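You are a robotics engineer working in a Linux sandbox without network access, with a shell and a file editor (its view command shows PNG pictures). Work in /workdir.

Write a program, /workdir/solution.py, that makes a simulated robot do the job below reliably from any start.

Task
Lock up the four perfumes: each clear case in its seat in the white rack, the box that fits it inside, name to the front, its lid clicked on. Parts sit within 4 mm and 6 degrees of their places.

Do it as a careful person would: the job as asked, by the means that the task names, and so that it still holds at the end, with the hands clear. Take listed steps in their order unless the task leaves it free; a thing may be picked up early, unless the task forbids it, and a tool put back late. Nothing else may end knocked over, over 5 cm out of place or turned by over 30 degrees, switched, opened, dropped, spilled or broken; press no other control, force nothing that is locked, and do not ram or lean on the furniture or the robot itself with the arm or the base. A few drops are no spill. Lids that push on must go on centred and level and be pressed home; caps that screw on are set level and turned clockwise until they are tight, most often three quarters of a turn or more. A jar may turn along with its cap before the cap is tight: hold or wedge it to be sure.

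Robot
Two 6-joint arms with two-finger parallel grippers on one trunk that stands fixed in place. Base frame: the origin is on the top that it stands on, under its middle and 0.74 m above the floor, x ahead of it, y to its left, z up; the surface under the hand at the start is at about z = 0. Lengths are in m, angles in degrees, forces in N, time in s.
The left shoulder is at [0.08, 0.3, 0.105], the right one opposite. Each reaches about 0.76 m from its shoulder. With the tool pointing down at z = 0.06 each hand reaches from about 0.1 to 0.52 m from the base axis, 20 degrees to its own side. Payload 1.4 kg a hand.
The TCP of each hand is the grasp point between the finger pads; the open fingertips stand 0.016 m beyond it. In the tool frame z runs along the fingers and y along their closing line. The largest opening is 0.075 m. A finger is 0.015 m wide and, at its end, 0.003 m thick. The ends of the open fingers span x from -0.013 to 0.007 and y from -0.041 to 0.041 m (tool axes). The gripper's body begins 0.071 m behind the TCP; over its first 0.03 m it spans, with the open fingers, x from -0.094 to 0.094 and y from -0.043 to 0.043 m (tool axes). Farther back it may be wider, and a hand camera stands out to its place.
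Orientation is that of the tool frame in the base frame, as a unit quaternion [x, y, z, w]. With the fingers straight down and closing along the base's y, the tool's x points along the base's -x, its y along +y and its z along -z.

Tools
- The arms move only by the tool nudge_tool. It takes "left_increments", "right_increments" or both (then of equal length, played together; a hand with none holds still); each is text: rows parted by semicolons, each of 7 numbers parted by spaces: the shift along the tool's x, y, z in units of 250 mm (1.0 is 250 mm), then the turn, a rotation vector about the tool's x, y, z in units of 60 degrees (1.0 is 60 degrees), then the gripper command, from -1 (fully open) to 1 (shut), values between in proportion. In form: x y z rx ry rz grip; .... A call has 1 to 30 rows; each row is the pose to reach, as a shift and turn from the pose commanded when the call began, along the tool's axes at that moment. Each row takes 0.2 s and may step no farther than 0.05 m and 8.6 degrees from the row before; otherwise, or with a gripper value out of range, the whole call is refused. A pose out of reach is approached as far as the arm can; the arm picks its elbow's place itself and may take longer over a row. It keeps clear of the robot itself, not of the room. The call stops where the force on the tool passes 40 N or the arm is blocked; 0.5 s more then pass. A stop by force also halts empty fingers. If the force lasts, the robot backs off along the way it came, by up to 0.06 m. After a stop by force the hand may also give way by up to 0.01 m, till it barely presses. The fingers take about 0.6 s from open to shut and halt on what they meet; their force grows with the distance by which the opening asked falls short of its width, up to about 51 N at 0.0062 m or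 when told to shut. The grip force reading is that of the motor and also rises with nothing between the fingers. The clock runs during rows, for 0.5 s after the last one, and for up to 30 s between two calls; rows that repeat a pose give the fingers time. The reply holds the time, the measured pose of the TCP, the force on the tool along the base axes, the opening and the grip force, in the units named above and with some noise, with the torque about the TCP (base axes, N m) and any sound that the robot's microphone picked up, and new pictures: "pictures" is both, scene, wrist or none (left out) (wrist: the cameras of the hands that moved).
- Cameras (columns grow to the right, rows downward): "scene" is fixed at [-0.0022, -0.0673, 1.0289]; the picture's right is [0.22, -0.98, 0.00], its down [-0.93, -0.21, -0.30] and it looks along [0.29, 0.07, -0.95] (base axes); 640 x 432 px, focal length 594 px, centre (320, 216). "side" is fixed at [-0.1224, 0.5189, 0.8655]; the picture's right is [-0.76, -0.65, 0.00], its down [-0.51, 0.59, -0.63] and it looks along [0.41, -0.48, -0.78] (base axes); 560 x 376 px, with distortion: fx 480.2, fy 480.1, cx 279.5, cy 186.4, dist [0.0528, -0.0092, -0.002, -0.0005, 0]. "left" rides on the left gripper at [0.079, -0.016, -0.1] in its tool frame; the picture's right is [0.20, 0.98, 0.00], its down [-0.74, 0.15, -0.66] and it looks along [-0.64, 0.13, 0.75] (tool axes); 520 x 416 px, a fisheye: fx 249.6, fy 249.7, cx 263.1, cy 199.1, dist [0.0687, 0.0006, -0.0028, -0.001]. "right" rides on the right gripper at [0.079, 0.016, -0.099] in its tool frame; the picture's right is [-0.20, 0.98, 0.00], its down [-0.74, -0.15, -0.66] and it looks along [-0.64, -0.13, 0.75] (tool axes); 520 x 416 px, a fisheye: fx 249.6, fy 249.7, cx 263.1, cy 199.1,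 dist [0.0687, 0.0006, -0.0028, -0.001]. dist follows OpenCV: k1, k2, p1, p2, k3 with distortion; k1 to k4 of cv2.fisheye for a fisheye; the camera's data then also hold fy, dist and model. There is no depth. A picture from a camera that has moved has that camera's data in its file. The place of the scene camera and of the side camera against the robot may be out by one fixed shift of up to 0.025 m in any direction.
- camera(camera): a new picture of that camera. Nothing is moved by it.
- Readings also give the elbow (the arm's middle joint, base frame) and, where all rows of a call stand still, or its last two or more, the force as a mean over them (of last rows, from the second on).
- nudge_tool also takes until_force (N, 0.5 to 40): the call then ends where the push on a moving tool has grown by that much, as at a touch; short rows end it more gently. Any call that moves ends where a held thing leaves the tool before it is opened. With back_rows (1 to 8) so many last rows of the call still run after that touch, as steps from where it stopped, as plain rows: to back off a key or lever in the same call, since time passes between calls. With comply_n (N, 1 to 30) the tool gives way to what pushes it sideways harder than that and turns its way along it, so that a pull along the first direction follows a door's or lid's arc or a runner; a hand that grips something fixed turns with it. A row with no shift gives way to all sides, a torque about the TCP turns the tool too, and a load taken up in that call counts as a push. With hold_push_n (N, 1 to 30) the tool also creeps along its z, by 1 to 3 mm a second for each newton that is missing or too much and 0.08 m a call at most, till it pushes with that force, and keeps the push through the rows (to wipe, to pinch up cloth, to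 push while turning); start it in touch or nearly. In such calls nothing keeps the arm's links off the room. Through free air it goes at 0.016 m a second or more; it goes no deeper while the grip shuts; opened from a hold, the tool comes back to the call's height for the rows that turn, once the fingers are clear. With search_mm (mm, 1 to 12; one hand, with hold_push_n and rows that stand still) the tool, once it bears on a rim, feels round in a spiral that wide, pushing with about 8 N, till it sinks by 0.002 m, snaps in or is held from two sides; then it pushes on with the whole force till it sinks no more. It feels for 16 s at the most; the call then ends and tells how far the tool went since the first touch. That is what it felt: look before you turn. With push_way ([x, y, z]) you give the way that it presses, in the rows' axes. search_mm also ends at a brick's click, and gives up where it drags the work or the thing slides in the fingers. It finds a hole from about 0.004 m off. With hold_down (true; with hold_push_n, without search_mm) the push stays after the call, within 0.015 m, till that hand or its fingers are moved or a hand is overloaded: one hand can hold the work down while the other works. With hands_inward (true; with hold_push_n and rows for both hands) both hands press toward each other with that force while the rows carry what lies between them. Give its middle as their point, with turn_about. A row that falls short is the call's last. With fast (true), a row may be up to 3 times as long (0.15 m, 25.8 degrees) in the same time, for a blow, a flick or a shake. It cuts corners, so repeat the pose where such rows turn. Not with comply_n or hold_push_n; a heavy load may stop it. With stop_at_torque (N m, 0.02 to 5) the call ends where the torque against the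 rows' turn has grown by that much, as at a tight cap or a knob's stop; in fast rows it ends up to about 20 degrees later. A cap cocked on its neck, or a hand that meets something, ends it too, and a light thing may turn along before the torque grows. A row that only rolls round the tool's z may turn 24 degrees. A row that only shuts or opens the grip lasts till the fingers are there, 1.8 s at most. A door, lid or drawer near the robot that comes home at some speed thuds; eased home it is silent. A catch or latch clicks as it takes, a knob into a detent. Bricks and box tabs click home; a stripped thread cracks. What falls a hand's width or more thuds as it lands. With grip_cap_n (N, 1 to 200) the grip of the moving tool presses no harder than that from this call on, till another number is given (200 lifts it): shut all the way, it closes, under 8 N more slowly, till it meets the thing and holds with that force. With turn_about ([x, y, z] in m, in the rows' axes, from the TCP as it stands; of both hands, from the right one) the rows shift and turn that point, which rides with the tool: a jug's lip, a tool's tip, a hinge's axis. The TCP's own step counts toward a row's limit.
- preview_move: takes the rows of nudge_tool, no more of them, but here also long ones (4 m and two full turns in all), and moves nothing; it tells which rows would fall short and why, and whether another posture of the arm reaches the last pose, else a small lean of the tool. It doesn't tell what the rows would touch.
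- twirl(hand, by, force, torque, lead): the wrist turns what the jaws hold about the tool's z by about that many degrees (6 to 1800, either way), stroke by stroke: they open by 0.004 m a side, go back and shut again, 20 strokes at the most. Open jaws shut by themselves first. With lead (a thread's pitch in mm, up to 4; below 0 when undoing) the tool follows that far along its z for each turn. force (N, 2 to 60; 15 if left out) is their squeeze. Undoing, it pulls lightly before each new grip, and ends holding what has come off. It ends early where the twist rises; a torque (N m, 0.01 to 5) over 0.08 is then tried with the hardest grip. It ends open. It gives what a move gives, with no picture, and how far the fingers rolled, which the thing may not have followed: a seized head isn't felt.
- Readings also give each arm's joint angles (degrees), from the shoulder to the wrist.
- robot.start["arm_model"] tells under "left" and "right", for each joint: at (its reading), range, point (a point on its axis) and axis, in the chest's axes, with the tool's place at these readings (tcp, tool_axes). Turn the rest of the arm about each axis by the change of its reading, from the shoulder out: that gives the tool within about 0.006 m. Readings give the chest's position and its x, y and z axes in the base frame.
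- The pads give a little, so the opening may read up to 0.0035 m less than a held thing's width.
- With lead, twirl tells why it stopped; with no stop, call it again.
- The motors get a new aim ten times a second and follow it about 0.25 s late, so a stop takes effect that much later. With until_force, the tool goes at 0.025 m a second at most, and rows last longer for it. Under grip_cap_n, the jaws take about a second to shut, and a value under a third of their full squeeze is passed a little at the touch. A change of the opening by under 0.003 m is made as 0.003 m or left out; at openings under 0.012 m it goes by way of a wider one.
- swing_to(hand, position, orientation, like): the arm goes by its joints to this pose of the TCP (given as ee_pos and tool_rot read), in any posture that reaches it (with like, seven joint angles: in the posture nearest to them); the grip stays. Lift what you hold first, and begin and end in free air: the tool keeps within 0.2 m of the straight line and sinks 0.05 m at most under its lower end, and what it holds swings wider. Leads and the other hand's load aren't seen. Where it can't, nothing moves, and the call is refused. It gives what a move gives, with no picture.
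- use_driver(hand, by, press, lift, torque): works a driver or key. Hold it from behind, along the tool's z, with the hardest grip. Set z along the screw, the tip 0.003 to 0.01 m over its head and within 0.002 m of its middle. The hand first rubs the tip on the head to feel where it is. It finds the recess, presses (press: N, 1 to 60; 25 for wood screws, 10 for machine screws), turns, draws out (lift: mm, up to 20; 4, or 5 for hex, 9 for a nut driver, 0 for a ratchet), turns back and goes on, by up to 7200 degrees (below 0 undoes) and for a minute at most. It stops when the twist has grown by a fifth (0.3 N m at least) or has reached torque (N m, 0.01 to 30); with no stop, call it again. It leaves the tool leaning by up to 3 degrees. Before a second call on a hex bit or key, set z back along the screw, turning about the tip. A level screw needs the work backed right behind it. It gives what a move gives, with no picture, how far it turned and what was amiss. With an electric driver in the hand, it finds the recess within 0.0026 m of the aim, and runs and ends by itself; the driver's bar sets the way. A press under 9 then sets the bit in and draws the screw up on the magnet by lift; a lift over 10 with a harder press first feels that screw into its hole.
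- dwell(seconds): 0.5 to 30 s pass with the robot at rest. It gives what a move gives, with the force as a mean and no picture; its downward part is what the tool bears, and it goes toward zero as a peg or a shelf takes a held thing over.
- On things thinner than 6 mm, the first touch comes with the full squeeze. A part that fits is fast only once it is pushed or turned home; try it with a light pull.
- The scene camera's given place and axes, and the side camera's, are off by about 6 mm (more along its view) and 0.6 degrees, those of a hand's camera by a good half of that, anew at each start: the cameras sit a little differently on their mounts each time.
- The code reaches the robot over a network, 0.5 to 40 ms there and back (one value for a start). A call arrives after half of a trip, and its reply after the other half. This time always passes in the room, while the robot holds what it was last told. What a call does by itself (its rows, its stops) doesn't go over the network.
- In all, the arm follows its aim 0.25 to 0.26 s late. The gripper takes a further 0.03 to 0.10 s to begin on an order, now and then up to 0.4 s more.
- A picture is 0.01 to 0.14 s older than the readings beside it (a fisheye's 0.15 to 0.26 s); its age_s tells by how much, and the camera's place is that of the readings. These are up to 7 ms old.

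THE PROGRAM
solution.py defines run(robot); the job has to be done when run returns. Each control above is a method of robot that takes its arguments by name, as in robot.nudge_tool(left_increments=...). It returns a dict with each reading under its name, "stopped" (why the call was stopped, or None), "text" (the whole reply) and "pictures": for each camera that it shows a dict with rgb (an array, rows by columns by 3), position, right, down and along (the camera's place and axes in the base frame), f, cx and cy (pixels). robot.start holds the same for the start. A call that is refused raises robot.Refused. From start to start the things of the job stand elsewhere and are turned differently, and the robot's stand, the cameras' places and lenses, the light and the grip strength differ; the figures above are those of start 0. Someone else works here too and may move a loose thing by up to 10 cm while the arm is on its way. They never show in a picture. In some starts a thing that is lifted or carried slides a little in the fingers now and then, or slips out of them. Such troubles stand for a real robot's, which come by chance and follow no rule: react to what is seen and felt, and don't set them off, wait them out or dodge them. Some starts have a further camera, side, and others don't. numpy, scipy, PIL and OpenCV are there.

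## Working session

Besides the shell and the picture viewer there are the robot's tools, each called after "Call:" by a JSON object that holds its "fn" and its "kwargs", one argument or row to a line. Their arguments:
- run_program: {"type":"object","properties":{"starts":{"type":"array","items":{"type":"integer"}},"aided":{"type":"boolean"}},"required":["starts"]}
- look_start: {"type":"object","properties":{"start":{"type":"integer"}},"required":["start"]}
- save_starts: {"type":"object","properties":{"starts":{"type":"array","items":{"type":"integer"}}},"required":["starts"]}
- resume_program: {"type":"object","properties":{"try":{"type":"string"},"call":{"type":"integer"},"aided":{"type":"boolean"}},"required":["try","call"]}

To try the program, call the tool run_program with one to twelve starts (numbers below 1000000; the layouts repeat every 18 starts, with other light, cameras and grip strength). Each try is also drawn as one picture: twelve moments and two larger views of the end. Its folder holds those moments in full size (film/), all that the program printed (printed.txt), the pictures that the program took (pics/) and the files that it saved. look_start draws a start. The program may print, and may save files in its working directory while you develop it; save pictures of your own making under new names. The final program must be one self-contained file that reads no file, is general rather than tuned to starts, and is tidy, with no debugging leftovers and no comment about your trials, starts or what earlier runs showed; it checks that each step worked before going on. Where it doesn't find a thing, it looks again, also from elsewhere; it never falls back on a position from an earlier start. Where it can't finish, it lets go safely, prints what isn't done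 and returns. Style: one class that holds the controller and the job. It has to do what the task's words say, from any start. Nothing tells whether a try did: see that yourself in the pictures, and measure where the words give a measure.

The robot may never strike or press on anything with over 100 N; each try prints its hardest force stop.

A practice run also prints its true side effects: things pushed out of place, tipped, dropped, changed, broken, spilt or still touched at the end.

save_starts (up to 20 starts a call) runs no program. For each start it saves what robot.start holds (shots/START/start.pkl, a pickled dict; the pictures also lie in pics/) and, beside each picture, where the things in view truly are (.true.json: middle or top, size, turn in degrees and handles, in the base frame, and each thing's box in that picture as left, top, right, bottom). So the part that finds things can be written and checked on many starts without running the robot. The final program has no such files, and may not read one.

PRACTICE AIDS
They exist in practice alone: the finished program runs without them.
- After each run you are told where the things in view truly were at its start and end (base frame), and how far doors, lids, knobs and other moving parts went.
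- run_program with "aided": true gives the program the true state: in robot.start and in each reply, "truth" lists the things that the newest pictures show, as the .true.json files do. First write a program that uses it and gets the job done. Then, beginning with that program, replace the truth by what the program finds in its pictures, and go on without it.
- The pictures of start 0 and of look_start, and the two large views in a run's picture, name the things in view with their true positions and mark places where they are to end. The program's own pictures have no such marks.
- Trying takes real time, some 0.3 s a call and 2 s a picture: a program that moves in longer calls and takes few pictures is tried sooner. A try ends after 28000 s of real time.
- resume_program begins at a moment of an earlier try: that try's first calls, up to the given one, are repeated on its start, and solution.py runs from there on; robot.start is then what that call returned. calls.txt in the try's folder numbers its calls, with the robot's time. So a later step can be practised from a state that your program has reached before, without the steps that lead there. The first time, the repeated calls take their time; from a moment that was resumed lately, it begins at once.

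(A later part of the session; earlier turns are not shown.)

```bash
cd /workdir && cat src/p3.py
```

```text
    # ------------------------------------------------------------------ planning

    @staticmethod
    def hand_points(opening):
        """Points on the hand with the radius to keep round each, in tool axes."""
        points = [(0.079, 0, -0.1, 0.024), (0.04, 0, -0.125, 0.012), (0, 0, -0.125, 0.012),
                  (-0.044, 0, -0.125, 0.036), (-0.044, 0, -0.165, 0.04)]
        for s in (-1, 1):
            for z, back, thick in ((0.016, -0.007, 0.003), (0, -0.014, 0.007), (-0.016, -0.024, 0.012),
                                   (-0.033, -0.035, 0.017), (-0.052, -0.048, 0.023), (-0.071, -0.09, 0.023)):
                points += [(x, s * (opening / 2 + y), z, 0) for x in (0.007, back) for y in (0, thick)]
            points += [(x, s * 0.032, -0.085, 0.014) for x in (-0.082, -0.056, -0.03, -0.005)]
        points += [(x, 0, -0.085, 0.014) for x in (-0.082, -0.044, -0.005)]
        return np.array(points)

    def arm_points(self, hand, q):
        """Points along the arm's links with their radii."""
        frames = chain(hand, q + self.mean[hand, 'zero'])
        local = ((1, [(0, 0, 0.09), (0, 0, 0.18), (0, 0, 0.264)], 0.05),
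                 (2, [(0.07, 0, 0.06), (0.13, 0, 0.06), (0.19, 0, 0.06), (0.245, 0, 0.06)], 0.042),
                 (3, [(0.074, 0, 0), (0.074, 0, 0.04)], 0.042))
        points = np.concatenate([apply(self.mean[hand, 'base'] @ frames[k], np.array(p)) for k, p, _ in local], -2)
        return points, np.concatenate([np.full(len(p), radius) for _, p, radius in local])

    def obstacles(self, hand, ignore=(), other_arm=PARK):
        """Blocks (pose, size) that the hand must not touch."""
        blocks = [(shift(0, 0, -1), (4, 4, 1))] + [(shift(x, y, 0), size) for x, y, size in STAND]
        points, radii = self.arm_points(OTHER[hand], other_arm)
        blocks += [(shift(*(p - [0, 0, r])), (2 * r,) * 3) for p, r in zip(points, radii)]
        blocks.append((self.hand_pose(OTHER[hand], other_arm) @ shift(0.005, 0, -0.2), (0.2, 0.13, 0.22)))
        rack = self.pose('rack')[:3, 3] if self.things['rack'].found else np.array([0.33, 0.09, 0])
        blocks.append((shift(0.4, rack[1] - 1.02, 0), (2, 1, 1)))
        blocks.append((shift(1.19, 0, 0), (1, 3, 1)))
        blocks.append((shift(0.4, self.clutter + 0.5, 0), (2, 1, 0.11)))
        blocks.append((shift(0.96, self.clutter + 0.5, 0), (1, 1, 0.28)))
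        for t in self.things.values():
            if t.found and t.name not in ignore and t.parent != hand:
                if t.kind == 'leaflet':
                    board = self.pose(t.name) @ shift(0, -t.size[1] / 2, 0) @ turn(0, -30 * DEG) @ shift(0, 0.05, 0)
                    blocks.append((board, (t.size[0], 0.1, 0.3)))
                else:
                    blocks.append((self.pose(t.name), t.size))
        return blocks

    def clearance(self, hand, poses, opening, blocks, held=None):
        """For each tool pose, the least gap between the arm and the blocks.

        held gives the points of a thing in the hand, in tool axes.
        """
        local = self.hand_points(opening)
        if held is not None:
            local = np.vstack([local, np.pad(held, ((0, 0), (0, 1)))])
        links, link_radii = self.arm_points(hand, self.hand_joints(hand, poses))
        gap = np.full(poses.shape[:-2], 0.05)
        for points, radii in ((apply(poses, local[:, :3]), local[:, 3]), (links[..., 2:, :], link_radii[2:])):
            flat = points.reshape(-1, 3)
            middle, reach = (flat.max(0) + flat.min(0)) / 2, np.linalg.norm(np.ptp(flat, axis=0)) / 2
            for T, size in blocks:
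                if box_distance(middle, T, size) < reach + 0.1:
                    gap = np.minimum(gap, (box_distance(points, T, size) - radii).min(-1))
        return gap

    def held_points(self, hand):
        name = self.arms[hand].held
        return None if name is None else apply(self.mean[name], box_points(self.things[name].size, (4, 3, 5)))

    @staticmethod
    def strain(q, spare=0):
        """A cost for postures near the joints' limits; infinite where no room is left to spare."""
        room = np.minimum(q - LOW, HIGH - q) / DEG - [2, 2, 2, 3.5, 12, 3.5]
        cost = (np.clip(1 - room / [10, 10, 25, 6, 30, 8], 0, None) ** 2).sum(-1) * 2
        return np.where((room < spare * np.array([2, 2, 8, 2.5, 4, 5])).any(-1), np.inf, cost + 0.05 * ((q - PARK)[..., 4:] ** 2).sum(-1))

    def grasps(self, thing):
        """All ways to hold a thing, as the tool's poses in its frame. The first is the present one, if it is held."""
        sink, axes, rows = {'case': 0.008, 'box': 0.004, 'lid': 0.005}[thing.kind], np.eye(3), []
        for closing in np.flatnonzero(thing.size < 0.0725):
            for out in (sign * axes[face] for face in range(3) if face != closing for sign in (1, -1)):
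                point = [0, 0, thing.size[2] / 2] + out * (thing.size / 2 - sink)
                for y in (axes[closing], -axes[closing]):
                    square = frame(np.c_[np.cross(y, -out), y, -out], point)
                    rows += [(square @ turn(1, -tilt), tilt) for tilt in np.arange(-50, 61, 5) * DEG]
        pose, tilt = (np.array(column) for column in zip(*rows))
        body = self.hand_points(OPEN)
        body = body[body[:, 3] > 0]
        free = (box_distance(apply(pose, body[:, :3]), np.eye(4), thing.size) - body[:, 3]).min(-1) > 0.008
        pose, tilt = pose[free], tilt[free]
        top = (pose @ turn(1, tilt))[:, 2, 2] < -0.9
        if thing.parent in SIDE:
            now = inv(self.mean[thing.name])
            nearest = np.linalg.norm((pose - now)[:, :3] * [1, 1, 1, 50], axis=(1, 2)).argmin()
            pose, tilt, top = np.vstack([now[None], pose]), np.r_[tilt[nearest], tilt], np.r_[top[nearest], top]
        width = thing.size[np.abs(pose[:, :3, 1]).argmax(1)]
        cost = 3 * (width > 0.066) + 2 * (width > 0.07) + 0.3 * (width > 0.05) + 0.2 * ((tilt - 15 * DEG) / (25 * DEG)) ** 2
        cost += min(thing.setbacks, 4) / 2 * self.random.random(len(cost))
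        return SimpleNamespace(pose=pose, tilt=tilt, top=top, width=width, cost=cost)

    @staticmethod
    def stations(poses, rise):
        """For tool poses at a thing: these, the poses drawn back from it, and those lifted with it."""
        return np.stack([poses, poses @ shift(0, 0, -0.045), shift(0, 0, rise) @ poses])

    def reach_cost(self, hand, poses, rise, spare):
        strain = self.strain(self.hand_joints(hand, self.stations(poses, rise)), spare).max(0)
        return np.where(poses[..., 2, 2] > -0.3, np.inf, strain)

    def station_cost(self, hand, poses, widths, rise, blocks, spare):
        """The cost of taking or leaving a thing with each of these tool poses.

        With spare, there has to be room for the errors of the steps that come before.
        """
        cost = self.reach_cost(hand, poses, rise, spare)
        for width in set(widths):
            k = np.flatnonzero(np.isfinite(cost) & (widths == width))
            if len(k):
                stations = self.stations(poses[k], rise)
                gap = self.clearance(hand, stations, min(width + 0.012, OPEN), blocks).min(0)
                body = self.clearance(hand, stations, 0.02, blocks[1:]).min(0)
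                cost[k] += np.where(gap < 0.002 + 0.003 * spare, np.inf, 3 * np.clip(1 - gap / 0.012, 0, 1) ** 2
                                    + 2 * np.clip(1 - body / 0.02, 0, 1) ** 2)
        return cost

    def goal(self, thing):
        """What a thing goes into or onto, its pose there, and how far it travels once it has entered."""
        case, box = (self.things[f'{SETS[thing.index]} {kind}'] for kind in ('case', 'box'))
        if thing.kind == 'case':
            return 'rack', shift(SEATS[thing.index], 0, SEAT_FLOOR), RACK_SIZE[2] - SEAT_FLOOR
        if thing.kind == 'box':
            backward = self.pose(case.name)[:3, 0] @ self.pose('rack')[:3, 0] < 0
            return case.name, shift(0, 0, CASE_FLOOR) @ turn(2, backward * np.pi), case.size[2] - CASE_FLOOR
        foot = case.size[2] - LID_OVERLAP
        return case.name, shift(0, 0, foot), CASE_FLOOR + box.size[2] - foot

    def goal_options(self, hand, thing, grasps):
        """For each grasp, the cost of putting the thing in its place, and the half turn to do it with."""
        parent, pose, depth = self.goal(thing)
        blocks = self.obstacles(hand, [thing.name, parent, f'{SETS[thing.index]} box'][:1 + list(SIZES).index(thing.kind)])
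        foot = inv(grasps.pose)[:, 0, 3] + 0.02 * np.cos(grasps.tilt)
        sight = 1.5 * np.clip((foot - 0.07) / 0.015, 0, None) ** 2 + 0.5 * ((grasps.tilt - 20 * DEG) / (20 * DEG)) ** 2
        sight += (thing.kind == 'lid') * np.clip((grasps.tilt - 30 * DEG) / (6 * DEG), 0, None)
        costs = np.full((2, len(sight)), np.inf)
        present = (np.arange(len(sight)) == 0) & (thing.parent in SIDE)
        for half in (0,) if thing.kind == 'box' else (0, 1):
            tools = self.pose(parent) @ pose @ turn(2, half * np.pi) @ grasps.pose
            for k, spare in ((grasps.top & ~present, 0.5), (grasps.top & present & (not thing.bad_grip), 0)):
                costs[half, k] = self.station_cost(hand, tools[k], grasps.width[k], depth + 0.02, blocks, spare)
        return costs.min(0) + sight, costs.argmin(0)

    def pick_options(self, hand, thing, grasps):
        """For each grasp, the cost of picking the thing up where it is, and the tool's pose for that."""
        leans = np.array([0, 6, -6, 12, -12, 18, -18]) * DEG
        poses = self.pose(thing.name) @ grasps.pose @ turn(1, grasps.tilt) @ turn(0, leans)[:, None] @ turn(1, -grasps.tilt)
        costs = np.full(poses.shape[:2], np.inf)
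        if thing.parent in SIDE:
            costs[0, 0] = 0 if thing.parent == hand else np.inf
        else:
            blocks = self.obstacles(hand, [thing.name])
            for k, lean in enumerate(leans):
                left = (costs.min(0) > 2) & (grasps.width + 0.1 * abs(lean) < OPEN)
                costs[k, left] = abs(lean) / (4 * DEG) + self.station_cost(hand, poses[k, left], grasps.width[left], 0.03, blocks, 0)
        return costs.min(0) + grasps.cost, poses[costs.argmin(0), np.arange(costs.shape[1])]

    def stands(self, thing, grasps):
        """Random poses in which the thing can be set down on the table.

        Returns them with the cost of a stop there, and what it costs each hand at least to reach them with each grasp.
        """
        x, y = np.meshgrid(np.arange(0.12, 0.52, 0.01), np.arange(-0.4, 0.44, 0.01))
        spots = np.c_[x.ravel(), y.ravel(), np.full(x.size, 0.01)]
        blocks = [b for b in self.obstacles('left', [thing.name])[1:] if b[0][2, 3] < 0.08]
        room = np.min([box_distance(spots, T, size) for T, size in blocks], 0)
        hand_points, upright = self.hand_points(OPEN), not thing.fallen
        poses, stops, costs = [], [], []
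        for number, rest in enumerate(rests(thing)[:1 if upright else 6]):
            gap = room - np.hypot(*(np.abs(rest[:2, :3]) @ thing.size)) / 2
            k = self.random.choice(np.flatnonzero(gap >= min(0.015, gap.max())), 150 if number else 700)
            pose = shift(spots[k, 0], spots[k, 1], 0) @ turn(2, self.random.uniform(-np.pi, np.pi, len(k))) @ rest
            if thing.stand is not None and np.allclose(thing.stand[2], rest[2], atol=0.002):
                pose[0], gap[k[0]] = thing.stand, 0.06
            tools = rest @ grasps.pose
            low = (apply(tools, hand_points[:, :3])[..., 2] - hand_points[:, 3]).min(1)
            usable = (tools[:, 2, 2] < -0.3) & (low > 0.002)
            cost = np.full((len(k), len(SIDE), len(tools)), np.inf)
            for h, hand in enumerate(SIDE):
                cost[:, h, usable] = self.reach_cost(hand, pose[:, None] @ grasps.pose[usable], 0.03, 1)
            poses.append(pose)
            stops.append(REGRIP + np.clip(1 - gap[k] / 0.06, 0, 1))
            costs.append(cost.reshape(len(k), -1))
        return np.concatenate(poses), np.concatenate(stops), np.concatenate(costs)

    def plan(self, thing):
        """The next step for a thing on its cheapest way to the goal, with stops on the table to be gripped anew."""
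        grasps = self.grasps(thing)
        count, hands = len(grasps.pose), list(SIDE)
        pick, tools = map(np.concatenate, zip(*(self.pick_options(hand, thing, grasps) for hand in hands)))
        goal, halves = map(np.concatenate, zip(*(self.goal_options(hand, thing, grasps) for hand in hands)))

        def step(way, stand=None):
            return SimpleNamespace(hand=hands[way // count], width=grasps.width[way % count], tool=tools[way],
                                   half=halves[way], stand=stand)

        if (pick + goal).min() < REGRIP + 1:
            return step((pick + goal).argmin())
        held = thing.parent in SIDE
        grasps.pose[0] = grasps.pose[0] @ shift(0, 0, -0.006 * held)  # the fingertips may brush the table at a stop
        stands, stop, reach = self.stands(thing, grasps)
        blocks, unchecked = [self.obstacles(hand, [thing.name]) for hand in hands], np.ones(len(stands), bool)
        extra = np.tile(grasps.cost, len(hands))
        extra[::count] += np.inf if held else 0
        for doubt in np.linspace(0, 2.5, 120) ** 2:
            ahead = goal
            for _ in range(5 if thing.fallen else 2):
                onward = (reach + (extra + ahead)).min(1) + stop + doubt * unchecked
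                ahead = np.minimum(goal, (reach + onward[:, None]).min(0))
            first = way = (pick + ahead).argmin()
            if not np.isfinite(pick[way] + ahead[way]):
                break
            path = []
            while goal[way] > ahead[way] and len(path) < 5:
                path.append((reach[:, way] + onward).argmin())
                way = (reach[path[-1]] + extra + ahead).argmin()
            if not unchecked[path].any():
                return step(first, stands[path[0]] if path else None)
            for k in {k for k in path if unchecked[k]}:
                reach[k] = np.concatenate([self.station_cost(hand, stands[k] @ grasps.pose, grasps.width, 0.03, b, 1)
                                           for hand, b in zip(hands, blocks)])
                unchecked[k] = False
        if np.isfinite(pick + goal).any():
            return step((pick + goal).argmin())
        way = hands.index(thing.parent) * count if held else 0
        for k in np.argsort(reach[:, way] + stop)[:100 * held]:
            tool = stands[k] @ grasps.pose[:1]
            if np.isfinite(self.station_cost(thing.parent, tool, grasps.width[:1], 0.03, blocks[way // count], 0)[0]):
                return step(way, stands[k])
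        raise Trouble('it is out of reach')

    def viewpoint(self, point, wish):
        """A free hand and its readings for a good view of a point; wish gives the cost of directions from there.

        The other arm is taken to be parked, unless it holds something.
        """
        options = []
        for hand, arm in self.arms.items():
            if arm.held is None:
                other = self.arms[OTHER[hand]]
                blocks = self.obstacles(hand, (), other.q if other.held else PARK)
                azimuth, roll, slant, distance = self.random.uniform([0, 0, 0.2, 0.2], [6.3, 6.3, 1.15, 0.36], (4000, 4)).T
                cameras = shift(*point) @ turn(2, azimuth) @ turn(0, np.pi - slant) @ turn(2, roll) @ shift(0, 0, -distance)
                tools = cameras @ turn(0, -18 * DEG) @ inv(arm.camera)
                q = self.hand_joints(hand, tools)
                cost = self.strain(q) + wish(unit(cameras[:, :3, 3] - point)) + 0.2 * np.abs(q - arm.q).max(1) + 5 * distance
                k = np.flatnonzero(np.isfinite(cost) & (tools[:, 2, 3] > 0.16) & (cameras[:, 2, 3] > 0.17))
                k = k[np.argsort(cost[k])[:200]]
                if len(k):
                    k = k[self.clearance(hand, tools[k], OPEN, blocks) > 0.025][:40]
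                for j in k:
                    near = point + 0.25 * (cameras[j, :3, 3] - point)
                    options.append((cost[j] + 2 * ~self.unhidden(cameras[j, :3, 3], near[None], None)[0], hand, q[j]))
        if not options:
            raise Trouble('no place to look from')
        return min(options, key=lambda o: o[0])[1:]

    def route(self, hand, end):
        """A free path in the joints from where the arm is to the readings end."""
        arm = self.arms[hand]
        start, blocks, held = arm.q, self.obstacles(hand, (), self.arms[OTHER[hand]].q), self.held_points(hand)
        ends = self.hand_pose(hand, np.array([start, end]))
        end_gaps = self.clearance(hand, ends, arm.opening, blocks, held)

        def lack(path):
            q = np.vstack([np.linspace(a, b, int(np.abs(b - a).max() / 0.05) + 2) for a, b in zip(path, path[1:])])
            poses = self.hand_pose(hand, q)
            away = np.linalg.norm(poses[:, None, :3, 3] - ends[:, :3, 3], axis=-1)
            wanted = np.minimum((end_gaps - 0.002 + 0.2 * away).min(1), 0.02)
            return (wanted - self.clearance(hand, poses, arm.opening, blocks, held)).max()

        paths = [np.array([start, end])]
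        for a, b in ((0.12, 0.12), (0.3, 0.12), (0.12, 0.3), (0.3, 0.3), (0.5, 0.5), (0.8, 0.8)):
            paths.append(np.array([start, raised(start, a), raised(end, b), end]))
        for _ in range(60):
            vias = [raised(q, self.random.uniform(0.05, 0.8)) + self.random.normal(0, 0.12, 6) for q in (start, end)]
            paths.append(np.array([start, *np.clip(vias, LOW + 0.07, HIGH - 0.07), end]))
        lacks = []
        for path in paths:
            lacks.append(lack(path))
            if lacks[-1] <= 0:
                return path
        if min(lacks) > 0.008:
            raise Trouble('no free path')
        return paths[np.argmin(lacks)]
```

```bash
cd /workdir && cat src/p4.py
```

```text
    # ------------------------------------------------------------------ moving

    def send(self, hand, aims, passed=(), **options):
        """Plays aims for the joints, a row for each, with more rows where a step is too long.

        passed lists the readings at which joints turn back on the way.
        """
        arm, rows = self.arms[hand], []
        aims = np.clip(aims, LOW, HIGH)
        for a, b in zip([arm.aim, *aims], aims):
            step = to_twist(inv(chain(hand, a)[-1]) @ chain(hand, b)[-1])
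            count = int(max(np.linalg.norm(step[:3]) / 0.04, np.linalg.norm(step[3:]) / (7 * DEG))) + 1
            rows += list(np.linspace(a, b, count + 1)[1:])
        for part in (np.array(rows[k:k + 30]) for k in range(0, len(rows), 30)):
            steps = inv(chain(hand, arm.aim)[-1]) @ chain(hand, part)[-1]
            text = ';'.join(' '.join(f'{v:.6f}' for v in (*(to_twist(T) / spread(0.25, 60)), arm.grip)) for T in steps)
            self.reply = self.robot.nudge_tool(**{hand + '_increments': text}, **options)
            self.snapped |= any(sound in str(self.reply.get('heard')) for sound in ('snap', 'click'))
            stopped, reached = self.reply['stopped'], self.readings(hand)
            short = stopped or 'out of reach' in self.reply['text']
            arm.aim, arm.adrift = (reached, True) if short else (part[-1], arm.adrift)
            slipped = arm.held and self.reply[hand + '_grip_width'] < arm.opening - 0.008
            if stopped or slipped:
                break
        self.arm_moved(hand, [reached] if stopped else [*passed, reached])
        if slipped:
            thing, arm.held = self.things[arm.held], None
            self.attach(thing.name, None)
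            thing.found, thing.fallen = False, True
            raise Trouble('it slipped out of the fingers')
        if stopped:
            raise Trouble(stopped)

    def follow(self, hand, path, pace=0.1, halt=True):
        """Moves along a path of readings. Each joint's aim leads by what its friction holds back."""
        arm, aims = self.arms[hand], []
        lead = arm.aim - arm.q
        for a, b in zip([arm.q, *path], path):
            lead = np.where(np.abs(b - a) > 0.05 * DEG, np.sign(b - a) * BAND, lead)
            shares = np.linspace(0, 1, int(np.abs(b - a).max() / pace) + 2 + halt)[1:, None]
            aims += list(a + (b - a) * ((1 - np.cos(np.pi * shares)) / 2 if halt else shares) + lead)
        self.send(hand, aims + aims[-1:] * 2 + [path[-1]], path[:-1])

    def travel(self, hand, end):
        """Goes to the readings end on a free path."""
        arm = self.arms[hand]
        if np.abs(end - arm.q).max() > 1.5 * DEG:
            self.follow(hand, self.route(hand, end)[1:])
        if arm.adrift:
            self.attempt(self.anchor, hand)

    def anchor(self, hand):
        """Sets the aim outright, as it is only known roughly after a move that ended short."""
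        arm = self.arms[hand]
        tool = chain(hand, arm.aim)[-1]
        self.reply = self.robot.swing_to(hand=hand, position=tool[:3, 3].tolist(), like=np.insert(arm.aim / DEG, 2, 0).tolist(),
                                         orientation=Rotation.from_matrix(tool[:3, :3]).as_quat().tolist())
        self.arm_moved(hand, [self.readings(hand)])
        arm.adrift = False

    def glide(self, hand, *poses, step=0.01):
        """Moves the tool in straight lines through these poses."""
        way = [self.pose(hand)]
        for pose in poses:
            start = way[-1]
            twist = to_twist(inv(start) @ pose)
            count = int(max(np.linalg.norm(twist[:3]), 0.2 * np.linalg.norm(twist[3:])) / step) + 1
            way += [start @ from_twist(twist * share) for share in np.linspace(0, 1, count + 1)[1:]]
        sides = np.sign(np.diff(self.hand_joints(hand, np.array(way)), axis=0))
        self.follow(hand, np.clip(self.hand_joints(hand, np.array(way[1:]), sides), LOW, HIGH), halt=False)

    def set_opening(self, hand, opening, **options):
        """Sets the fingers and returns how far apart they are."""
        arm = self.arms[hand]
        arm.grip = 1 - 2 * opening / OPEN
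        self.send(hand, [arm.aim] * 3, **options)
        arm.opening = self.reply[hand + '_grip_width']
        return arm.opening

    def creep(self, hand, end, way):
        """Sets some joints finely: they draw back, then come slowly in the given way (1, -1, or 0 to stay)."""
        arm = self.arms[hand]
        end, row = np.where(way != 0, end, arm.aim), ((way > 0).astype(int), np.arange(6))
        last, back = end + way * arm.lead[row], 1.5 * DEG * way
        self.send(hand, [end - back - way * BAND] * 3 + list(np.linspace(last - back, last, 7)[1:]) + [last] * 2 + [end],
                  [np.where(way != 0, end, arm.q) - back])
        arm.lead[row] -= 0.4 * way * np.clip(arm.q - end, -0.5 * DEG, 0.5 * DEG)

    def landing(self, hand, target, q=None):
        """How the held thing would meet its target if the shoulder alone lowered it.

        Returns its error there, how each joint changes that error, and the shoulder's reading.
        """
        q, held = np.array(self.arms[hand].q if q is None else q), self.mean[self.arms[hand].held]
        for _ in range(3):
            error = to_twist(inv(target) @ self.hand_pose(hand, q) @ held)
            J = adjoint(inv(self.mean[hand, 'mount'] @ held)) @ jacobian(hand, q + self.mean[hand, 'zero'])
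            q[1] -= error[2] / J[2, 1]
        return error, J, q

    def settle(self, hand, target, gap, tolerance):
        """Trims the joints till the held thing hangs over its target. Returns how far off it was at first."""
        arm = self.arms[hand]
        levers = np.array([1, 1, 0, 0.015, 0.015, self.things[arm.held].size[0] / 2])
        subsets = (np.arange(1, 64)[:, None] >> np.arange(6) & 1).astype(bool)
        misses = []
        for tries in range(8):
            error, J, down = self.landing(hand, target)
            height = (arm.q - down)[1] * J[2, 1]
            misses.append(np.hypot(np.linalg.norm(error * levers), max(0, gap - height - 0.004)))
            if misses[-1] < tolerance * (1 + tries / 10):
                break
            residual = np.r_[error * levers, 0.06 * (height - gap)]
            A = np.vstack([(J - np.outer(J[:, 1], J[2]) / J[2, 1]) * levers[:, None], 0.06 * J[2]])
            options = []
            for moving in subsets:
                B = A * moving
                step = -np.linalg.solve(B.T @ B + 0.004 ** 2 * np.eye(6), B.T @ residual)
                cost = np.sum((residual + B @ step) ** 2) + np.sum((B * SCATTER) ** 2) + 1e-9 * moving.sum()
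                options.append((cost + max(0, gap - 0.003 - height - J[2] @ step), moving, step))
            _, moving, step = min(options, key=lambda o: o[0])
            way = np.where(np.abs(J[2]) > 0.1, -np.sign(J[2]), np.where(arm.side < 0, -1, 1)) * moving
            self.creep(hand, arm.q + step + self.mean[hand, 'play'] * (way - arm.side), way)
        return misses[0]

    def push(self, hand, point, force):
        """Presses on a point of the table's frame with this force, by loading each joint with its share."""
        arm, tool = self.arms[hand], self.pose(hand)
        start, q = arm.aim, arm.q
        wrench = np.r_[force @ tool[:3, :3], np.cross(point - tool[:3, 3], force) @ tool[:3, :3]]
        load = jacobian(hand, q + self.mean[hand, 'zero']).T @ wrench / STIFFNESS
        last = q + load + np.clip(load / 2, -BAND, BAND)
        self.send(hand, list(np.linspace(start, last, 9)[1:]) + [last] * 2)
        self.send(hand, list(np.linspace(last, arm.q, 4)[1:]))
```

```bash
cd /workdir && cat src/p5.py
```

```text
    # ------------------------------------------------------------------ looking

    def look(self, hand, thing):
        """Takes a picture and tells whether the thing shows near where it is expected.

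        Other things that are plainly gone from their places on the table count as lost.
        """
        self.loosen(thing.name, self.slack(thing) / 10)
        fits = self.track(self.picture(hand), [thing.name])
        for name, fit in fits.items():
            other = self.things[name]
            if other.parent is None and other.setbacks < 2 and fit is not None and fit.count >= 50 and fit.quality < 0.3:
                other.found = False
        return self.merit(thing, fits.get(thing.name)) >= 0

    def lost(self):
        return [t for t in self.things.values() if not t.found and t.setbacks < PATIENCE]

    def watch(self, hand, thing):
        """Looks at a thing before working with it, and breaks off if something is amiss."""
        if not self.look(hand, thing):
            thing.found, thing.bad_grip = (True, True) if thing.parent in SIDE else (False, False)
            raise Trouble('it is not where it should be')
        if self.lost():
            raise Trouble(f'the {self.lost()[0].name} has been moved')

    def view(self, point, wish):
        """A picture of a point, from a direction that costs little by wish."""
        hand, q = self.viewpoint(point, wish)
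        if self.arms[OTHER[hand]].held is None:
            self.travel(OTHER[hand], PARK)
        self.travel(hand, q)
        return self.picture(hand)

    def assist(self, thing):
        """Brings the free hand's camera to where it looks at the held thing across the other camera's view."""
        point, hand = self.pose(thing.name)[:3, 3] - [0, 0, 0.025], thing.parent
        own = unit((self.pose(hand) @ self.arms[hand].camera)[:2, 3] - point[:2])
        self.travel(*self.viewpoint(point, lambda way: 3 * np.abs(way[:, :2] @ own) + 4 * way[:, 2]))

    def survey(self, jitter):
        """Looks over the table with both hands."""
        pictures = []
        for hand in SIDE:
            self.follow(hand, [joints_for(hand, shift(-0.01, 0, 0.06) @ self.pose(hand) @ turn(1, -10 * DEG)), PARK])
        for hand in SIDE:
            taken = []
            for q in SURVEY + self.random.uniform(-jitter, jitter, SURVEY.shape) * [1, 0, 0, 1, 1, 2]:
                self.follow(hand, [q])
                taken.append(self.picture(hand))
            self.follow(hand, [PARK])
            pictures += [taken[k] for k in (4, 2, 3, 5, 1, 0)]
        self.read_survey(pictures)

    def search(self, thing):
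        """Looks for a lost thing from more and more places, round where it was last."""
        thing.setbacks += 1
        for hand, arm in self.arms.items():
            self.travel(hand, PARK if arm.held else raised(arm.q, 0.5))
            if arm.held is None and arm.opening < OPEN - 0.005:
                self.set_opening(hand, OPEN)
        x, y = np.clip(self.pose(thing.name)[:2, 3], (0.15, -0.45), (0.55, 0.45))
        pictures, directions = [], [np.zeros(3)]
        for radius in (0.15, 0.22, 0.3, 0.45):
            area = (max(x - radius, 0.03), min(x + radius, 0.7), max(y - radius, -0.62), min(y + radius, 0.62))
            for angle in self.random.uniform(0, 6.3) + np.arange(3) * 120 * DEG:
                point = np.array([x, y, 0.02]) + (radius - 0.15) * np.array([np.cos(angle), np.sin(angle), 0])
                point = np.clip(point, (0.15, -0.45, 0), (0.55, 0.45, 1))
                picture = self.view(point, lambda way: 3 * np.exp(6 * (way @ np.transpose(directions) - 1)).sum(1))
                self.track(picture)
                pictures.append(picture)
                directions.append(unit(self.camera_pose(picture)[:3, 3] - point))
            if self.find_lost(thing, pictures, area):
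                break
        else:
            thing.setbacks += 3
            raise Trouble(f'the {thing.name} is not to be found')
        if thing.kind in SIZES:
            self.inspect(thing)
            self.clutter = max(self.clutter, self.pose(thing.name)[1, 3] + 0.06)
            thing.done = thing.kind != 'lid' and self.in_place(thing)
            if thing.done:
                self.attach(thing.name, self.goal(thing)[0])

    def inspect(self, thing):
        """Looks at the marked faces of a thing till it is sure which way round it is."""
        for _ in range(4):
            if self.orient(thing) > 1:
                break
            pose = self.pose(thing.name) @ shift(0, 0, thing.size[2] / 2)
            normal = pose[:3, 1 if thing.kind == 'box' else 2]
            self.track(self.view(pose[:3, 3], lambda way: -5 * np.abs(way @ normal)), [thing.name])
        self.orient(thing)

    def in_place(self, thing):
        """Whether a thing has gone all the way in; the walls round it then hold it to its place."""
        parent, pose, _ = self.goal(thing)
        top = shift(0, 0, thing.size[2])
        errors = [to_twist(inv(self.pose(parent) @ pose @ turn(2, half * np.pi) @ top) @ self.pose(thing.name) @ top)
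                  for half in ((0,) if thing.kind == 'box' else (0, 1))]
        return (np.abs(errors) < spread([0.01, 0.01, 0.005], [7, 7, 15])).all(1).any()

    # ------------------------------------------------------------------ the job

    def pick(self, thing, step):
        """Grips a thing and lifts it. Tells whether it did; a thing that stands otherwise needs a new plan."""
        hand, arm, expected = step.hand, self.arms[step.hand], self.pose(thing.name)
        blocks, stations = self.obstacles(hand, [thing.name]), self.stations(step.tool, 0)
        openings = np.minimum(step.width + np.array([0.03, 0.024, 0.018, 0.012]), OPEN)
        self.set_opening(hand, next((o for o in openings if self.clearance(hand, stations, o, blocks).min() > 0.006), openings[-1]))
        self.travel(hand, self.hand_joints(hand, stations[1]))
        self.watch(hand, thing)
        self.orient(thing)
        if np.linalg.norm(to_twist(inv(expected) @ self.pose(thing.name)) / spread(0.012, 10)) > 1:
            return False
        grip = self.pose(thing.name) @ inv(expected) @ step.tool @ shift(0, -arm.centre, 0)
        self.glide(hand, grip @ shift(0, 0, -0.035), grip, step=0.007)
        opening = arm.opening
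        width = self.set_opening(hand, 0, grip_cap_n=GRIP[thing.kind]) + SQUASH
        closing = (inv(grip) @ self.pose(thing.name) @ thing.sides)[:, 1, :3]
        misfit = np.abs(thing.size[np.abs(closing).argmax(1)] - width)
        if misfit.min() > 0.002:
            thing.found = False
            self.set_opening(hand, opening)
            self.glide(hand, grip @ shift(0, 0, -0.045))
            raise Trouble('the grip missed')
        thing.marks -= 20 * (misfit > misfit.min())
        self.orient(thing)
        self.take(hand, thing)
        self.glide(hand, shift(0, 0, 0.03) @ self.pose(hand))
        if self.look(hand, thing):
            arm.centre += 0.6 * ((self.mean[thing.name] @ [0, 0, thing.size[2] / 2, 1])[1] - arm.centre)
        return True

    def take(self, hand, thing):
        """Notes that the fingers have shut on a thing, which squares and centres it between them."""
        self.attach(thing.name, hand)
        self.arms[hand].held, thing.bad_grip = thing.name, False
        pose = self.mean[thing.name]
        axis = pose[:3, np.abs(pose[1, :3]).argmax()]
        pose = from_twist(np.r_[0, 0, 0, np.cross(axis, [0, np.sign(axis[1]), 0])]) @ pose
        self.mean[thing.name] = shift(0, self.arms[hand].centre - (pose @ [0, 0, thing.size[2] / 2, 1])[1], 0) @ pose
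        self.loosen(thing.name, adjoint(inv(pose)) * spread([0.001, 0.002, 0.001], [1, 0.7, 1]))

    def release(self, hand, thing, parent, pose):
        """Lets go of a thing that will then have this pose in its parent's frame, and draws back."""
        arm = self.arms[hand]
        arm.held = None
        self.reset(thing.name, parent, pose, np.zeros(6))
        self.loosen(thing.name, self.slack(thing))
        self.set_opening(hand, min(arm.opening + 0.013, OPEN))
        self.glide(hand, self.pose(hand) @ shift(0, 0, -0.045))

    def put_down(self, hand, thing, stand):
        """Sets the held thing down on the table."""
        self.travel(hand, self.hand_joints(hand, shift(0, 0, 0.03) @ stand @ inv(self.mean[thing.name])))
        self.look(hand, thing)
        if self.lost():
            raise Trouble(f'the {self.lost()[0].name} has been moved')
        tool = stand @ inv(self.mean[thing.name])
        self.glide(hand, shift(0, 0, 0.01) @ tool, shift(0, 0, -0.003) @ tool, step=0.005)
        thing.fallen = stand[2, 2] < 0.9
        self.release(hand, thing, None, stand)

    def insert(self, hand, thing, half):
        """Puts the held thing in its place and checks that it is there."""
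        arm, (parent, pose, depth) = self.arms[hand], self.goal(thing)
        pose = pose @ turn(2, half * np.pi)
        entry = LID_OVERLAP if thing.kind == 'lid' else depth
        gap, tolerance = depth - entry + 0.01, TOLERANCE[thing.kind]

        def target(height):
            return self.pose(parent) @ shift(0, 0, height) @ pose

        def tool(height):
            return target(height) @ inv(self.mean[thing.name])

        def height():
            return (inv(target(0)) @ self.pose(thing.name))[2, 3]

        def hover(rise):
            return self.landing(hand, target(entry + gap + rise), self.hand_joints(hand, tool(entry)))[2]

        def press(force):
            self.push(hand, self.pose(thing.name)[:3, 3], np.array([0, 0, -force]))

        def enter(hop, helped):
            """Lines the thing up, a hop aside, and lowers it. Tells whether it went in."""
            aside = shift(*(hop @ unit(self.mean[thing.name][:2, :2])), 0)
            for trim in range(3):
                self.watch(hand, thing)
                if helped:
                    self.look(OTHER[hand], thing)
                if trim == 0:
                    self.follow(hand, [hover(0)], pace=0.02)
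                if self.settle(hand, target(entry) @ aside, gap, tolerance) < 2 * tolerance and trim:
                    break
            self.follow(hand, [self.landing(hand, target(entry - 0.009))[2]], pace=0.006, halt=False)
            if height() > entry - 0.0035:
                press(8)
                self.look(OTHER[hand] if helped else hand, thing)
            if height() < entry - 0.0035:
                return True
            self.follow(hand, [self.landing(hand, target(entry + gap + 0.005))[2]], pace=0.02)
            self.loosen(parent, self.slack(self.things[parent]) / 3)
            return False

        def seat():
            """Takes the thing that has entered all the way home. A box is let go where the fingers reach the rim."""
            if thing.kind == 'lid':
                for force in (8, 16, 24, 31):
                    press(force)
                    if self.snapped:
                        return
                raise Trouble('it does not click')
            fingers = apply(inv(self.mean[thing.name]), self.hand_points(arm.opening)[:, :3])
            rest = max(depth + 0.002 - fingers[:, 2].min(), -0.001)
            self.glide(hand, tool(rest), step=0.008 if thing.kind == 'box' else 0.003)
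            if height() > rest + 0.004:
                press(8)
            if height() > rest + 0.005:
                raise Trouble('it sticks')

        self.snapped = False
        self.travel(hand, hover(0.012))
        try:
            helped = False
            for tries, hop in enumerate(HOPS):
                if not helped and (tries or thing.kind == 'lid'):
                    self.loosen(parent, self.slack(self.things[parent]) / 2)
                    helped = self.attempt(self.assist, thing)
                if enter(np.array(hop), helped):
                    break
            else:
                thing.bad_grip, self.things[parent].found = True, False
                raise Trouble('it does not go in')
            seat()
        except Trouble:
            if arm.held is None or not (thing.kind == 'lid' and self.snapped):
                if arm.held and height() < depth + 0.008:
                    self.glide(hand, tool(depth + 0.02), step=0.005)
                raise
        thing.done = thing.kind == 'lid'
        self.release(hand, thing, parent, pose)
        if thing.kind == 'box':
            self.loosen(parent, self.slack(self.things[parent]))
        if not thing.done:
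            thing.done = thing.found = self.look(hand, thing) and self.in_place(thing)

    def handle(self, thing):
        """Brings a thing to its place, or to where it can be gripped better."""
        if self.lost():
            return self.search(self.lost()[0])
        thing.setbacks += 0.5
        if thing.parent not in SIDE:
            self.inspect(thing)
            step = self.plan(thing)
            thing.stand = step.stand
            self.travel(OTHER[step.hand], PARK)
            if not self.pick(thing, step):
                return
        thing.bad_grip |= thing.setbacks > PATIENCE or not self.due(thing)
        step = self.plan(thing)
        self.travel(OTHER[step.hand], PARK)
        if step.stand is None:
            self.insert(step.hand, thing, step.half)
        else:
            self.put_down(step.hand, thing, step.stand)

    def due(self, thing):
        """Whether the parts of its set that come before a thing are in their places."""
        kinds = list(SIZES)
        return all(self.things[f'{SETS[thing.index]} {kind}'].done for kind in kinds[:kinds.index(thing.kind)])

    def next_thing(self):
        """The thing to work on: one in a hand, else cases, then boxes, then lids. What gives trouble waits."""
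        names = [f'{name} case' for name in SETS[::-1]] + [f'{name} {kind}' for kind in ('box', 'lid') for name in SETS]
        things = [self.things[name] for name in names]
        for thing in things:
            if thing.parent in SIDE:
                return thing if thing.setbacks < PATIENCE + 5 else None
        ready = [t for t in things if not t.done and t.setbacks < PATIENCE and self.due(t)]
        return min(ready, key=lambda t: t.setbacks // 4, default=None)

    def attempt(self, step, *arguments):
        """Runs a step and tells whether it went without trouble."""
        try:
            step(*arguments)
            return True
        except (Trouble, self.robot.Refused, np.linalg.LinAlgError) as trouble:
            print('TROUBLE', getattr(arguments[0], 'name', step.__name__), trouble)
            return False

    def run(self):
        if any(self.attempt(self.survey, jitter * DEG) for jitter in (0, 6, 10)):
            while thing := self.next_thing():
                if not self.attempt(self.handle, thing):
                    thing.setbacks += 0.5
        for hand in SIDE:
            self.attempt(self.travel, hand, PARK)
        for thing in self.things.values():
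            if thing.kind in SIZES and not thing.done:
                print(f'Not done: the {thing.name} is not in its place.')


def run(robot):
    PerfumeLocker(robot).run()
```

```bash
cd /workdir && cat src/dev.py src/dev2.py src/rec.py build.py dbg.sh; cat resume.txt; ls runs
```

```text
def tname(t):
    k=t['name']
    if k=='perfume rack': return 'rack'
    if k=='perfume rack leaflet': return 'leaflet'
    if k=='perfume box':
        return 'box?'
    if k.endswith('security case'): return k.split()[0]+' case'
    if k.endswith('case lid'): return k.split()[0]+' lid'
def tmap(L):
    out={}
    for t in L:
        n=tname(t)
        if n=='box?': n=SETS[int(np.argmin([np.abs(np.sort(s)-np.sort(t['size'])).sum() for s in SIZES['box']]))]+' box'
        if n: out[n]=t
    return out
def tpose(t): return shift(t['centre'][0],t['centre'][1],t['foot_top_z'][0])@turn(2,t['yaw']*DEG)

import os as _os
np.set_printoptions(precision=1,suppress=True,linewidth=200)
TRUTH={}; MM=spread(.001,1)
def _wrap(name,before=None,after=None):
    fn=getattr(PerfumeLocker,name,None)
    if fn is None: return
    def w(s,*a,**k):
        if before: before(s,*a,**k)
        r=fn(s,*a,**k)
        if after: after(s,r,*a,**k)
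        return r
    setattr(PerfumeLocker,name,w)
def _sn(n): return n[:2]+n.split()[-1][0] if ' ' in n else n[:4]
_OUT=[]
def _say(s,*a): print('[%d %.0fs]'%(s.robot.n,s.reply['t']),*a,file=_OUT[0],flush=True)
def _state(s): return {k:v for k,v in s.__dict__.items() if k not in('robot','survey') and k[0]!='_'}
def _ck(s,*a,**k): _pk.dump((s.robot.pics,_state(s),TRUTH),open('ck_%d.pkl'%s.robot.n,'wb'))
_wrap('handle',before=_ck)
def _pl(s,o,t):
    g=inv(s.mean[t.name]) if t.parent in SIDE else inv(s.pose(t.name))@o.tool
    if t.parent not in SIDE or (o.stand is None)!=(t.stand is None) or o.stand is not None and not np.allclose(o.stand,t.stand):
        _say(s,'PLAN' if t.parent not in SIDE else ' REPLAN',t.name,o.hand,'w%d t%d half%d'%(o.width*1000,round(np.arctan2(-g[2,0],-g[2,2])/DEG),o.half),'at',s.pose(t.name)[:3,3]*1000,'up%.1f'%s.pose(t.name)[2,2],'' if o.stand is None else 'stand %s up%.0f'%(o.stand[:2,3]*1000,o.stand[2,2]))
_wrap('plan',after=_pl)
_wrap('search',before=lambda s,t:_say(s,'SEARCH',t.name,s.pose(t.name)[:3,3]*1000),after=lambda s,r,t:_say(s,' FOUND',t.name,(s.pose(t.name)@[0,0,t.size[2]/2,1])[:3]*1000,'up%.1f'%s.pose(t.name)[2,2],'done',t.done,'TRUE',TRUTH.get(t.name,{}).get('centre'),TRUTH.get(t.name,{}).get('tilt')))
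_wrap('view',after=lambda s,p,*a:_say(s,' view',s.robot.pics,p.hand,s.camera_pose(p)[:3,3]*1000))
_wrap('survey',after=lambda s,r,j:_say(s,'SURVEY missing',[t.name for t in s.lost()],'marks',[round(s.orient(t),1) for t in s.things.values() if t.kind=='box']))
def _tb(s,p,slack=()):
    s._before={n:s.relative(p.hand,n)[0] for n,t in s.things.items() if t.found}
    TRUTH.update(tmap(s.robot.last.get('truth',[])))
    if slack and 'inner' not in p.cues:
        d=_state(s); d['things']={n:SimpleNamespace(**{k:v for k,v in t.__dict__.items() if k!='outline'}) for n,t in s.things.items()}; d.pop('reply')
        with open('states.pkl','ab') as f: _pk.dump((s.robot.pics,s.robot.n,d,slack),f)
def _true(s,n):
    t=s.things[n]; par,pose,depth=s.goal(t); TRUTH.update(tmap(s.robot.last.get('truth',[])))
    if n not in TRUTH or par not in TRUTH: return ''
    a,b=TRUTH[n],TRUTH[par]; R=turn(2,-b['yaw']*DEG)[:3,:3]
    if par!='rack' and R[1,0]<0: R=turn(2,np.pi)[:3,:3]@R
    v=R@(np.array(a['centre'])-b['centre'])+[0,0,(s.things[par].size[2]-t.size[2])/2]-pose[:3,3]
    if np.abs(v[:2]).max()>.03: return ''
    P=s.pose(par); P=P@turn(2,np.pi) if P[1,0]>0 else P
    e=(inv(P@pose)@s.pose(n)@shift(0,0,t.size[2]/2))[:3,3]-[0,0,t.size[2]/2]
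    return ' EST%s TRUE%s y%d t%d/%d'%(e*1000,v*1000,(a['yaw']-b['yaw']+90)%180-90,a['tilt'],b['tilt'])
def _ta(s,fits,p,slack=()):
    if not slack: return
    out=' '.join('%s%s:%d/%d'%('*' if n in slack else '',_sn(n),f.quality*100,f.count)+('' if n in p.used else '!') for n,f in fits.items() if f is not None and (n in slack or n=='rack' or f.quality<.4 and f.count>40 or any(s.things[m].index==s.things[n].index and s.things[n].kind=='case' for m in slack)))
    for n in slack:
        out+=' d%s'%(to_twist(inv(s._before[n])@s.relative(p.hand,n)[0])/MM)
        if s.things[n].kind in SIZES: out+=_true(s,n)
    _say(s,' pic',s.robot.pics,p.hand[0],out)
_wrap('track',_tb,_ta)
_wrap('set_opening',after=lambda s,r,h,o,**k:o==0 and _say(s,' grip %.1f f%.1f centre %.1f'%(r*1000,s.reply[h+'_finger_force'],s.arms[h].centre*1000)))
def _sb(s,h,target,gap,tol): s._e0=s.landing(h,target)[0]/MM; s._n0=s.robot.n
def _sa(s,r,h,target,gap,tol):
    e,J,q=s.landing(h,target); _say(s,' settle',s._e0[:2],'->',(e/MM)[[0,1,3,4,5]],'n',s.robot.n-s._n0,'h %.1f'%((s.arms[h].q-q)[1]*J[2,1]*1000))
_wrap('settle',_sb,_sa)
def _rel(s,h):
    n=s.arms[h].held
    if not n: return ''
    par,pose,depth=s.goal(s.things[n]); T=inv(s.pose(par)@pose)@s.pose(n)
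    if T[0,0]<0: T=turn(2,np.pi)@T
    return to_twist(T)/MM
def _fa(s,r,h,path,pace=.1,halt=True):
    if not halt and s.arms[h].held and abs(_rel(s,h)[:2]).max()<30: _say(s,' moved F',np.array(s.reply[h+'_force']),'rel',_rel(s,h))
_wrap('follow',after=_fa)
_wrap('push',after=lambda s,r,h,pt,f:_say(s,' push',f,'rel',_rel(s,h),'clicked',s.snapped))
def _sda(s,r,h,*a,**k):
    extra=[l for l in s.reply['text'].split('\n') if not l.startswith(('t:','left_','right_','chest','left joints','right joints','stops so'))]
    if extra: _say(s,' NOTE',extra)
_wrap('send',after=_sda)
def _att(s,step,*a):
    try: step(*a); return True
    except (Trouble,s.robot.Refused,np.linalg.LinAlgError) as e:
        _say(s,'TROUBLE',getattr(a[0],'name',''),repr(e)[:150]); print('T',s.robot.n,getattr(a[0],'name',''),str(e)[:50]); return False
PerfumeLocker.attempt=_att
def run(robot):
    _OUT.append(open('dbg.txt','w')); t0=_tm.time(); rec=Rec(robot); P=PerfumeLocker(rec); TRUTH.update(tmap(robot.start.get('truth',[])))
    try:
        if robot.start.get('t',1)>0:
            path=open('/workdir/resume.txt').read().strip(); rec.pics,d,T=_pk.load(open(path,'rb')); rec.n=int(path.split('_')[-1][:-4]); TRUTH.update(T)
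            for n,t in d['things'].items(): t.outline=P.things[n].outline
            P.__dict__.update(d); P.survey=lambda j:None
        P.run()
    finally: print('calls',rec.n,'pics',rec.pics,'sim %.0f real %.0f cpu %.0f'%(P.reply['t'],_tm.time()-t0,_tm.process_time()))

import pickle as _pk, time as _tm, zlib as _zl
class Rec:
    """dev only: logs every call and reply"""
    def __init__(s, robot):
        s.r=robot; s.start=robot.start; s.Refused=robot.Refused; s.f=open('log.pkl','wb'); s.n=0; s.pics=0
        s.put('start',{},robot.start)
    def put(s,name,kw,rep):
        _pk.dump((name,kw,rep),s.f); s.f.flush()
    def __getattr__(s,name):
        fn=getattr(s.r,name)
        def call(**kw):
            s.n+=1; s.pics+=name=='camera'
            try: rep=fn(**kw)
            except s.Refused as e:
                s.put(name,kw,{'refused':str(e)}); raise
            s.put(name,kw,rep); s.last=rep; return rep
        return call
import sys
parts=sys.argv[1].split(','); out=sys.argv[2] if len(sys.argv)>2 else '/workdir/solution.py'
open(out,'w').write(''.join(open(f'/workdir/src/{p}.py').read() for p in parts))
#!/bin/bash
# dbg.sh run start [from-pattern] : compact log
f=$(printf "runs/%03d_start%d/dbg.txt" $1 $2)
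sed -n "/${3:-SURVEY}/,/${4:-NEVERMORE}/p" $f | grep -v "moved F" | uniq | sed -E 's/  +/ /g; s/\[ /[/g; s/np.float64//g; s/ d\[[^]]*\]//' | cut -c1-150
/workdir/runs/010_start15/ck_269.pkl
003_start12
004_start4
005_start22
006_start0
006_start1
006_start12
006_start16
006_start3
006_start9
007_start1
007_start12
007_start15
007_start2
007_start7
007_start9
008_start1
009_start15
009_start2
010_start15
010_start2
011_start15
012_start15
013_start15
013_start2
014_start2
014_start9
015_start0
```

```bash
cd /workdir && cat ed.py && cat tk.py
```

```text
def sub(f,pairs):
    p=open(f'/workdir/src/{f}.py').read()
    for a,b in pairs:
        assert p.count(a)==1,(f,a,p.count(a))
        p=p.replace(a,b)
    open(f'/workdir/src/{f}.py','w').write(p)
def cut(f,a,b,new):
    p=open(f'/workdir/src/{f}.py').read(); i=p.index(a); j=p.index(b,i) if b else len(p)
    open(f'/workdir/src/{f}.py','w').write(p[:i]+new+p[j:])
# kinematic job simulation: tests the planner and routes on the true layouts, with noise, moves and drops
from tp import *
def sim(s,mode,verbose=False):
    P=make(s%18); rnd=np.random.default_rng(s); P.random=np.random.default_rng(s); log=[]; P.lack=0
    for h in SIDE: P.mean[h,'zero']=rnd.normal(0,1.5*DEG,6); P.mean[h,'base']=from_twist(rnd.normal(0,1,6)*spread(.008,.5))
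    def follow(h,path,**k): P.arms[h].q=np.array(path[-1])
    P.follow=follow; P.inspect=lambda t:None
    victim=rnd.choice([n for n,t in P.things.items() if t.kind in SIZES]); st=dict(armed=mode not in('plain','help'))
    def scatter(t,rest,radius):
        c=P.pose(t.name)[:2,3]
        for _ in range(500):
            a,r=rnd.uniform(0,6.3),rnd.uniform(.3,1)*radius; T=shift(c[0]+r*np.cos(a),c[1]+r*np.sin(a),0)@turn(2,rnd.uniform(0,6.3))@rest
            pts=apply(T,box_points(t.size,(6,5,6)))
            if min(box_distance(pts,B,z).min() for B,z in P.obstacles('left',[t.name])[1:])>.004: break
        P.reset(t.name,None,T,np.zeros(6)); t.fallen=T[2,2]<.9; t.setbacks+=1.5; log.append('<%s up%.0f at %s>'%(t.name,T[2,2],np.round(T[:2,3],2)))
    def pick(t,step):
        h=step.hand; P.travel(h,P.hand_joints(h,step.tool@shift(0,0,-.045)))
        if st['armed'] and t.name==victim:
            st['armed']=False; scatter(t,rests(t)[0 if mode=='move' else rnd.integers(1,6)],.1); return False
        P.arms[h].q=P.hand_joints(h,step.tool); P.attach(t.name,h); P.arms[h].held=t.name
        P.mean[t.name]=from_twist(rnd.normal(0,1,6)*spread(.0015,1))@P.mean[t.name]; P.arms[h].q=P.hand_joints(h,shift(0,0,.03)@step.tool); return True
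    def let(h,t,parent,pose,rise):
        tool=P.pose(parent)@pose@inv(P.mean[t.name]); P.travel(h,P.hand_joints(h,shift(0,0,rise)@tool))
        if parent and (t.kind=='lid' or mode=='help'):
            try:
                P.assist(t); c=(P.pose(OTHER[h])@P.arms[OTHER[h]].camera)[:3,3]-P.pose(t.name)[:3,3]+[0,0,.025]; c=P.pose('rack')[:3,:3].T@c
                log.append('(az%d el%d d%d)'%(np.arctan2(c[0],-c[1])/DEG,np.arcsin(unit(c)[2])/DEG,np.linalg.norm(c)*100))
            except Trouble as e: log.append('!assist %s'%e)
        g=inv(P.mean[t.name]); log.append('%s%s:%s%d%s'%(t.name[:2],t.kind[0],h[0],round(np.arctan2(-g[2,0],-g[2,2])/DEG),'' if parent else '*'))
        P.arms[h].held=None; P.reset(t.name,parent,pose,np.zeros(6)); P.arms[h].q=P.hand_joints(h,tool@shift(0,0,-.045))
    def put(h,t,stand):
        let(h,t,None,shift(*stand[:2,3],0)@shift(*rnd.normal(0,.003,2),0)@turn(2,rnd.normal(0,1.5*DEG))@shift(*-stand[:2,3],0)@stand,.03); t.fallen=stand[2,2]<.9
    def ins(h,t,half):
        parent,pose,depth=P.goal(t); let(h,t,parent,pose@turn(2,half*np.pi),depth+.022); t.done=True
    P.pick,P.put_down,P.insert=pick,put,ins; P.survey=lambda j:None
    def att(step,*a):
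        try: step(*a); return True
        except Trouble as e: log.append('!%s %s'%(getattr(a[0],'name',''),e)); return False
    P.attempt=att; t0=time.time()
    import io,contextlib
    with contextlib.redirect_stdout(io.StringIO()) as f: P.run()
    bad=[n for n,t in P.things.items() if t.kind in SIZES and not t.done]
    import itertools
    log=['%s%s'%(k,'x%d'%n if n>1 else '') for k,n in ((k,len(list(g))) for k,g in itertools.groupby(log))]
    return '%d %s %.0fs regrips %d %s'%(s,'FAIL %s'%bad if bad else 'ok',time.time()-t0,sum('*' in l for l in log),' '.join(log if verbose else [l for l in log if l[0] in '<!']))
if __name__=='__main__':
    import multiprocessing as mp,functools
    with mp.Pool(2) as pool:
        for r in pool.imap(functools.partial(sim,mode=sys.argv[1],verbose=len(sys.argv)>4),range(int(sys.argv[2]),int(sys.argv[3]))): print(r,flush=True)
```

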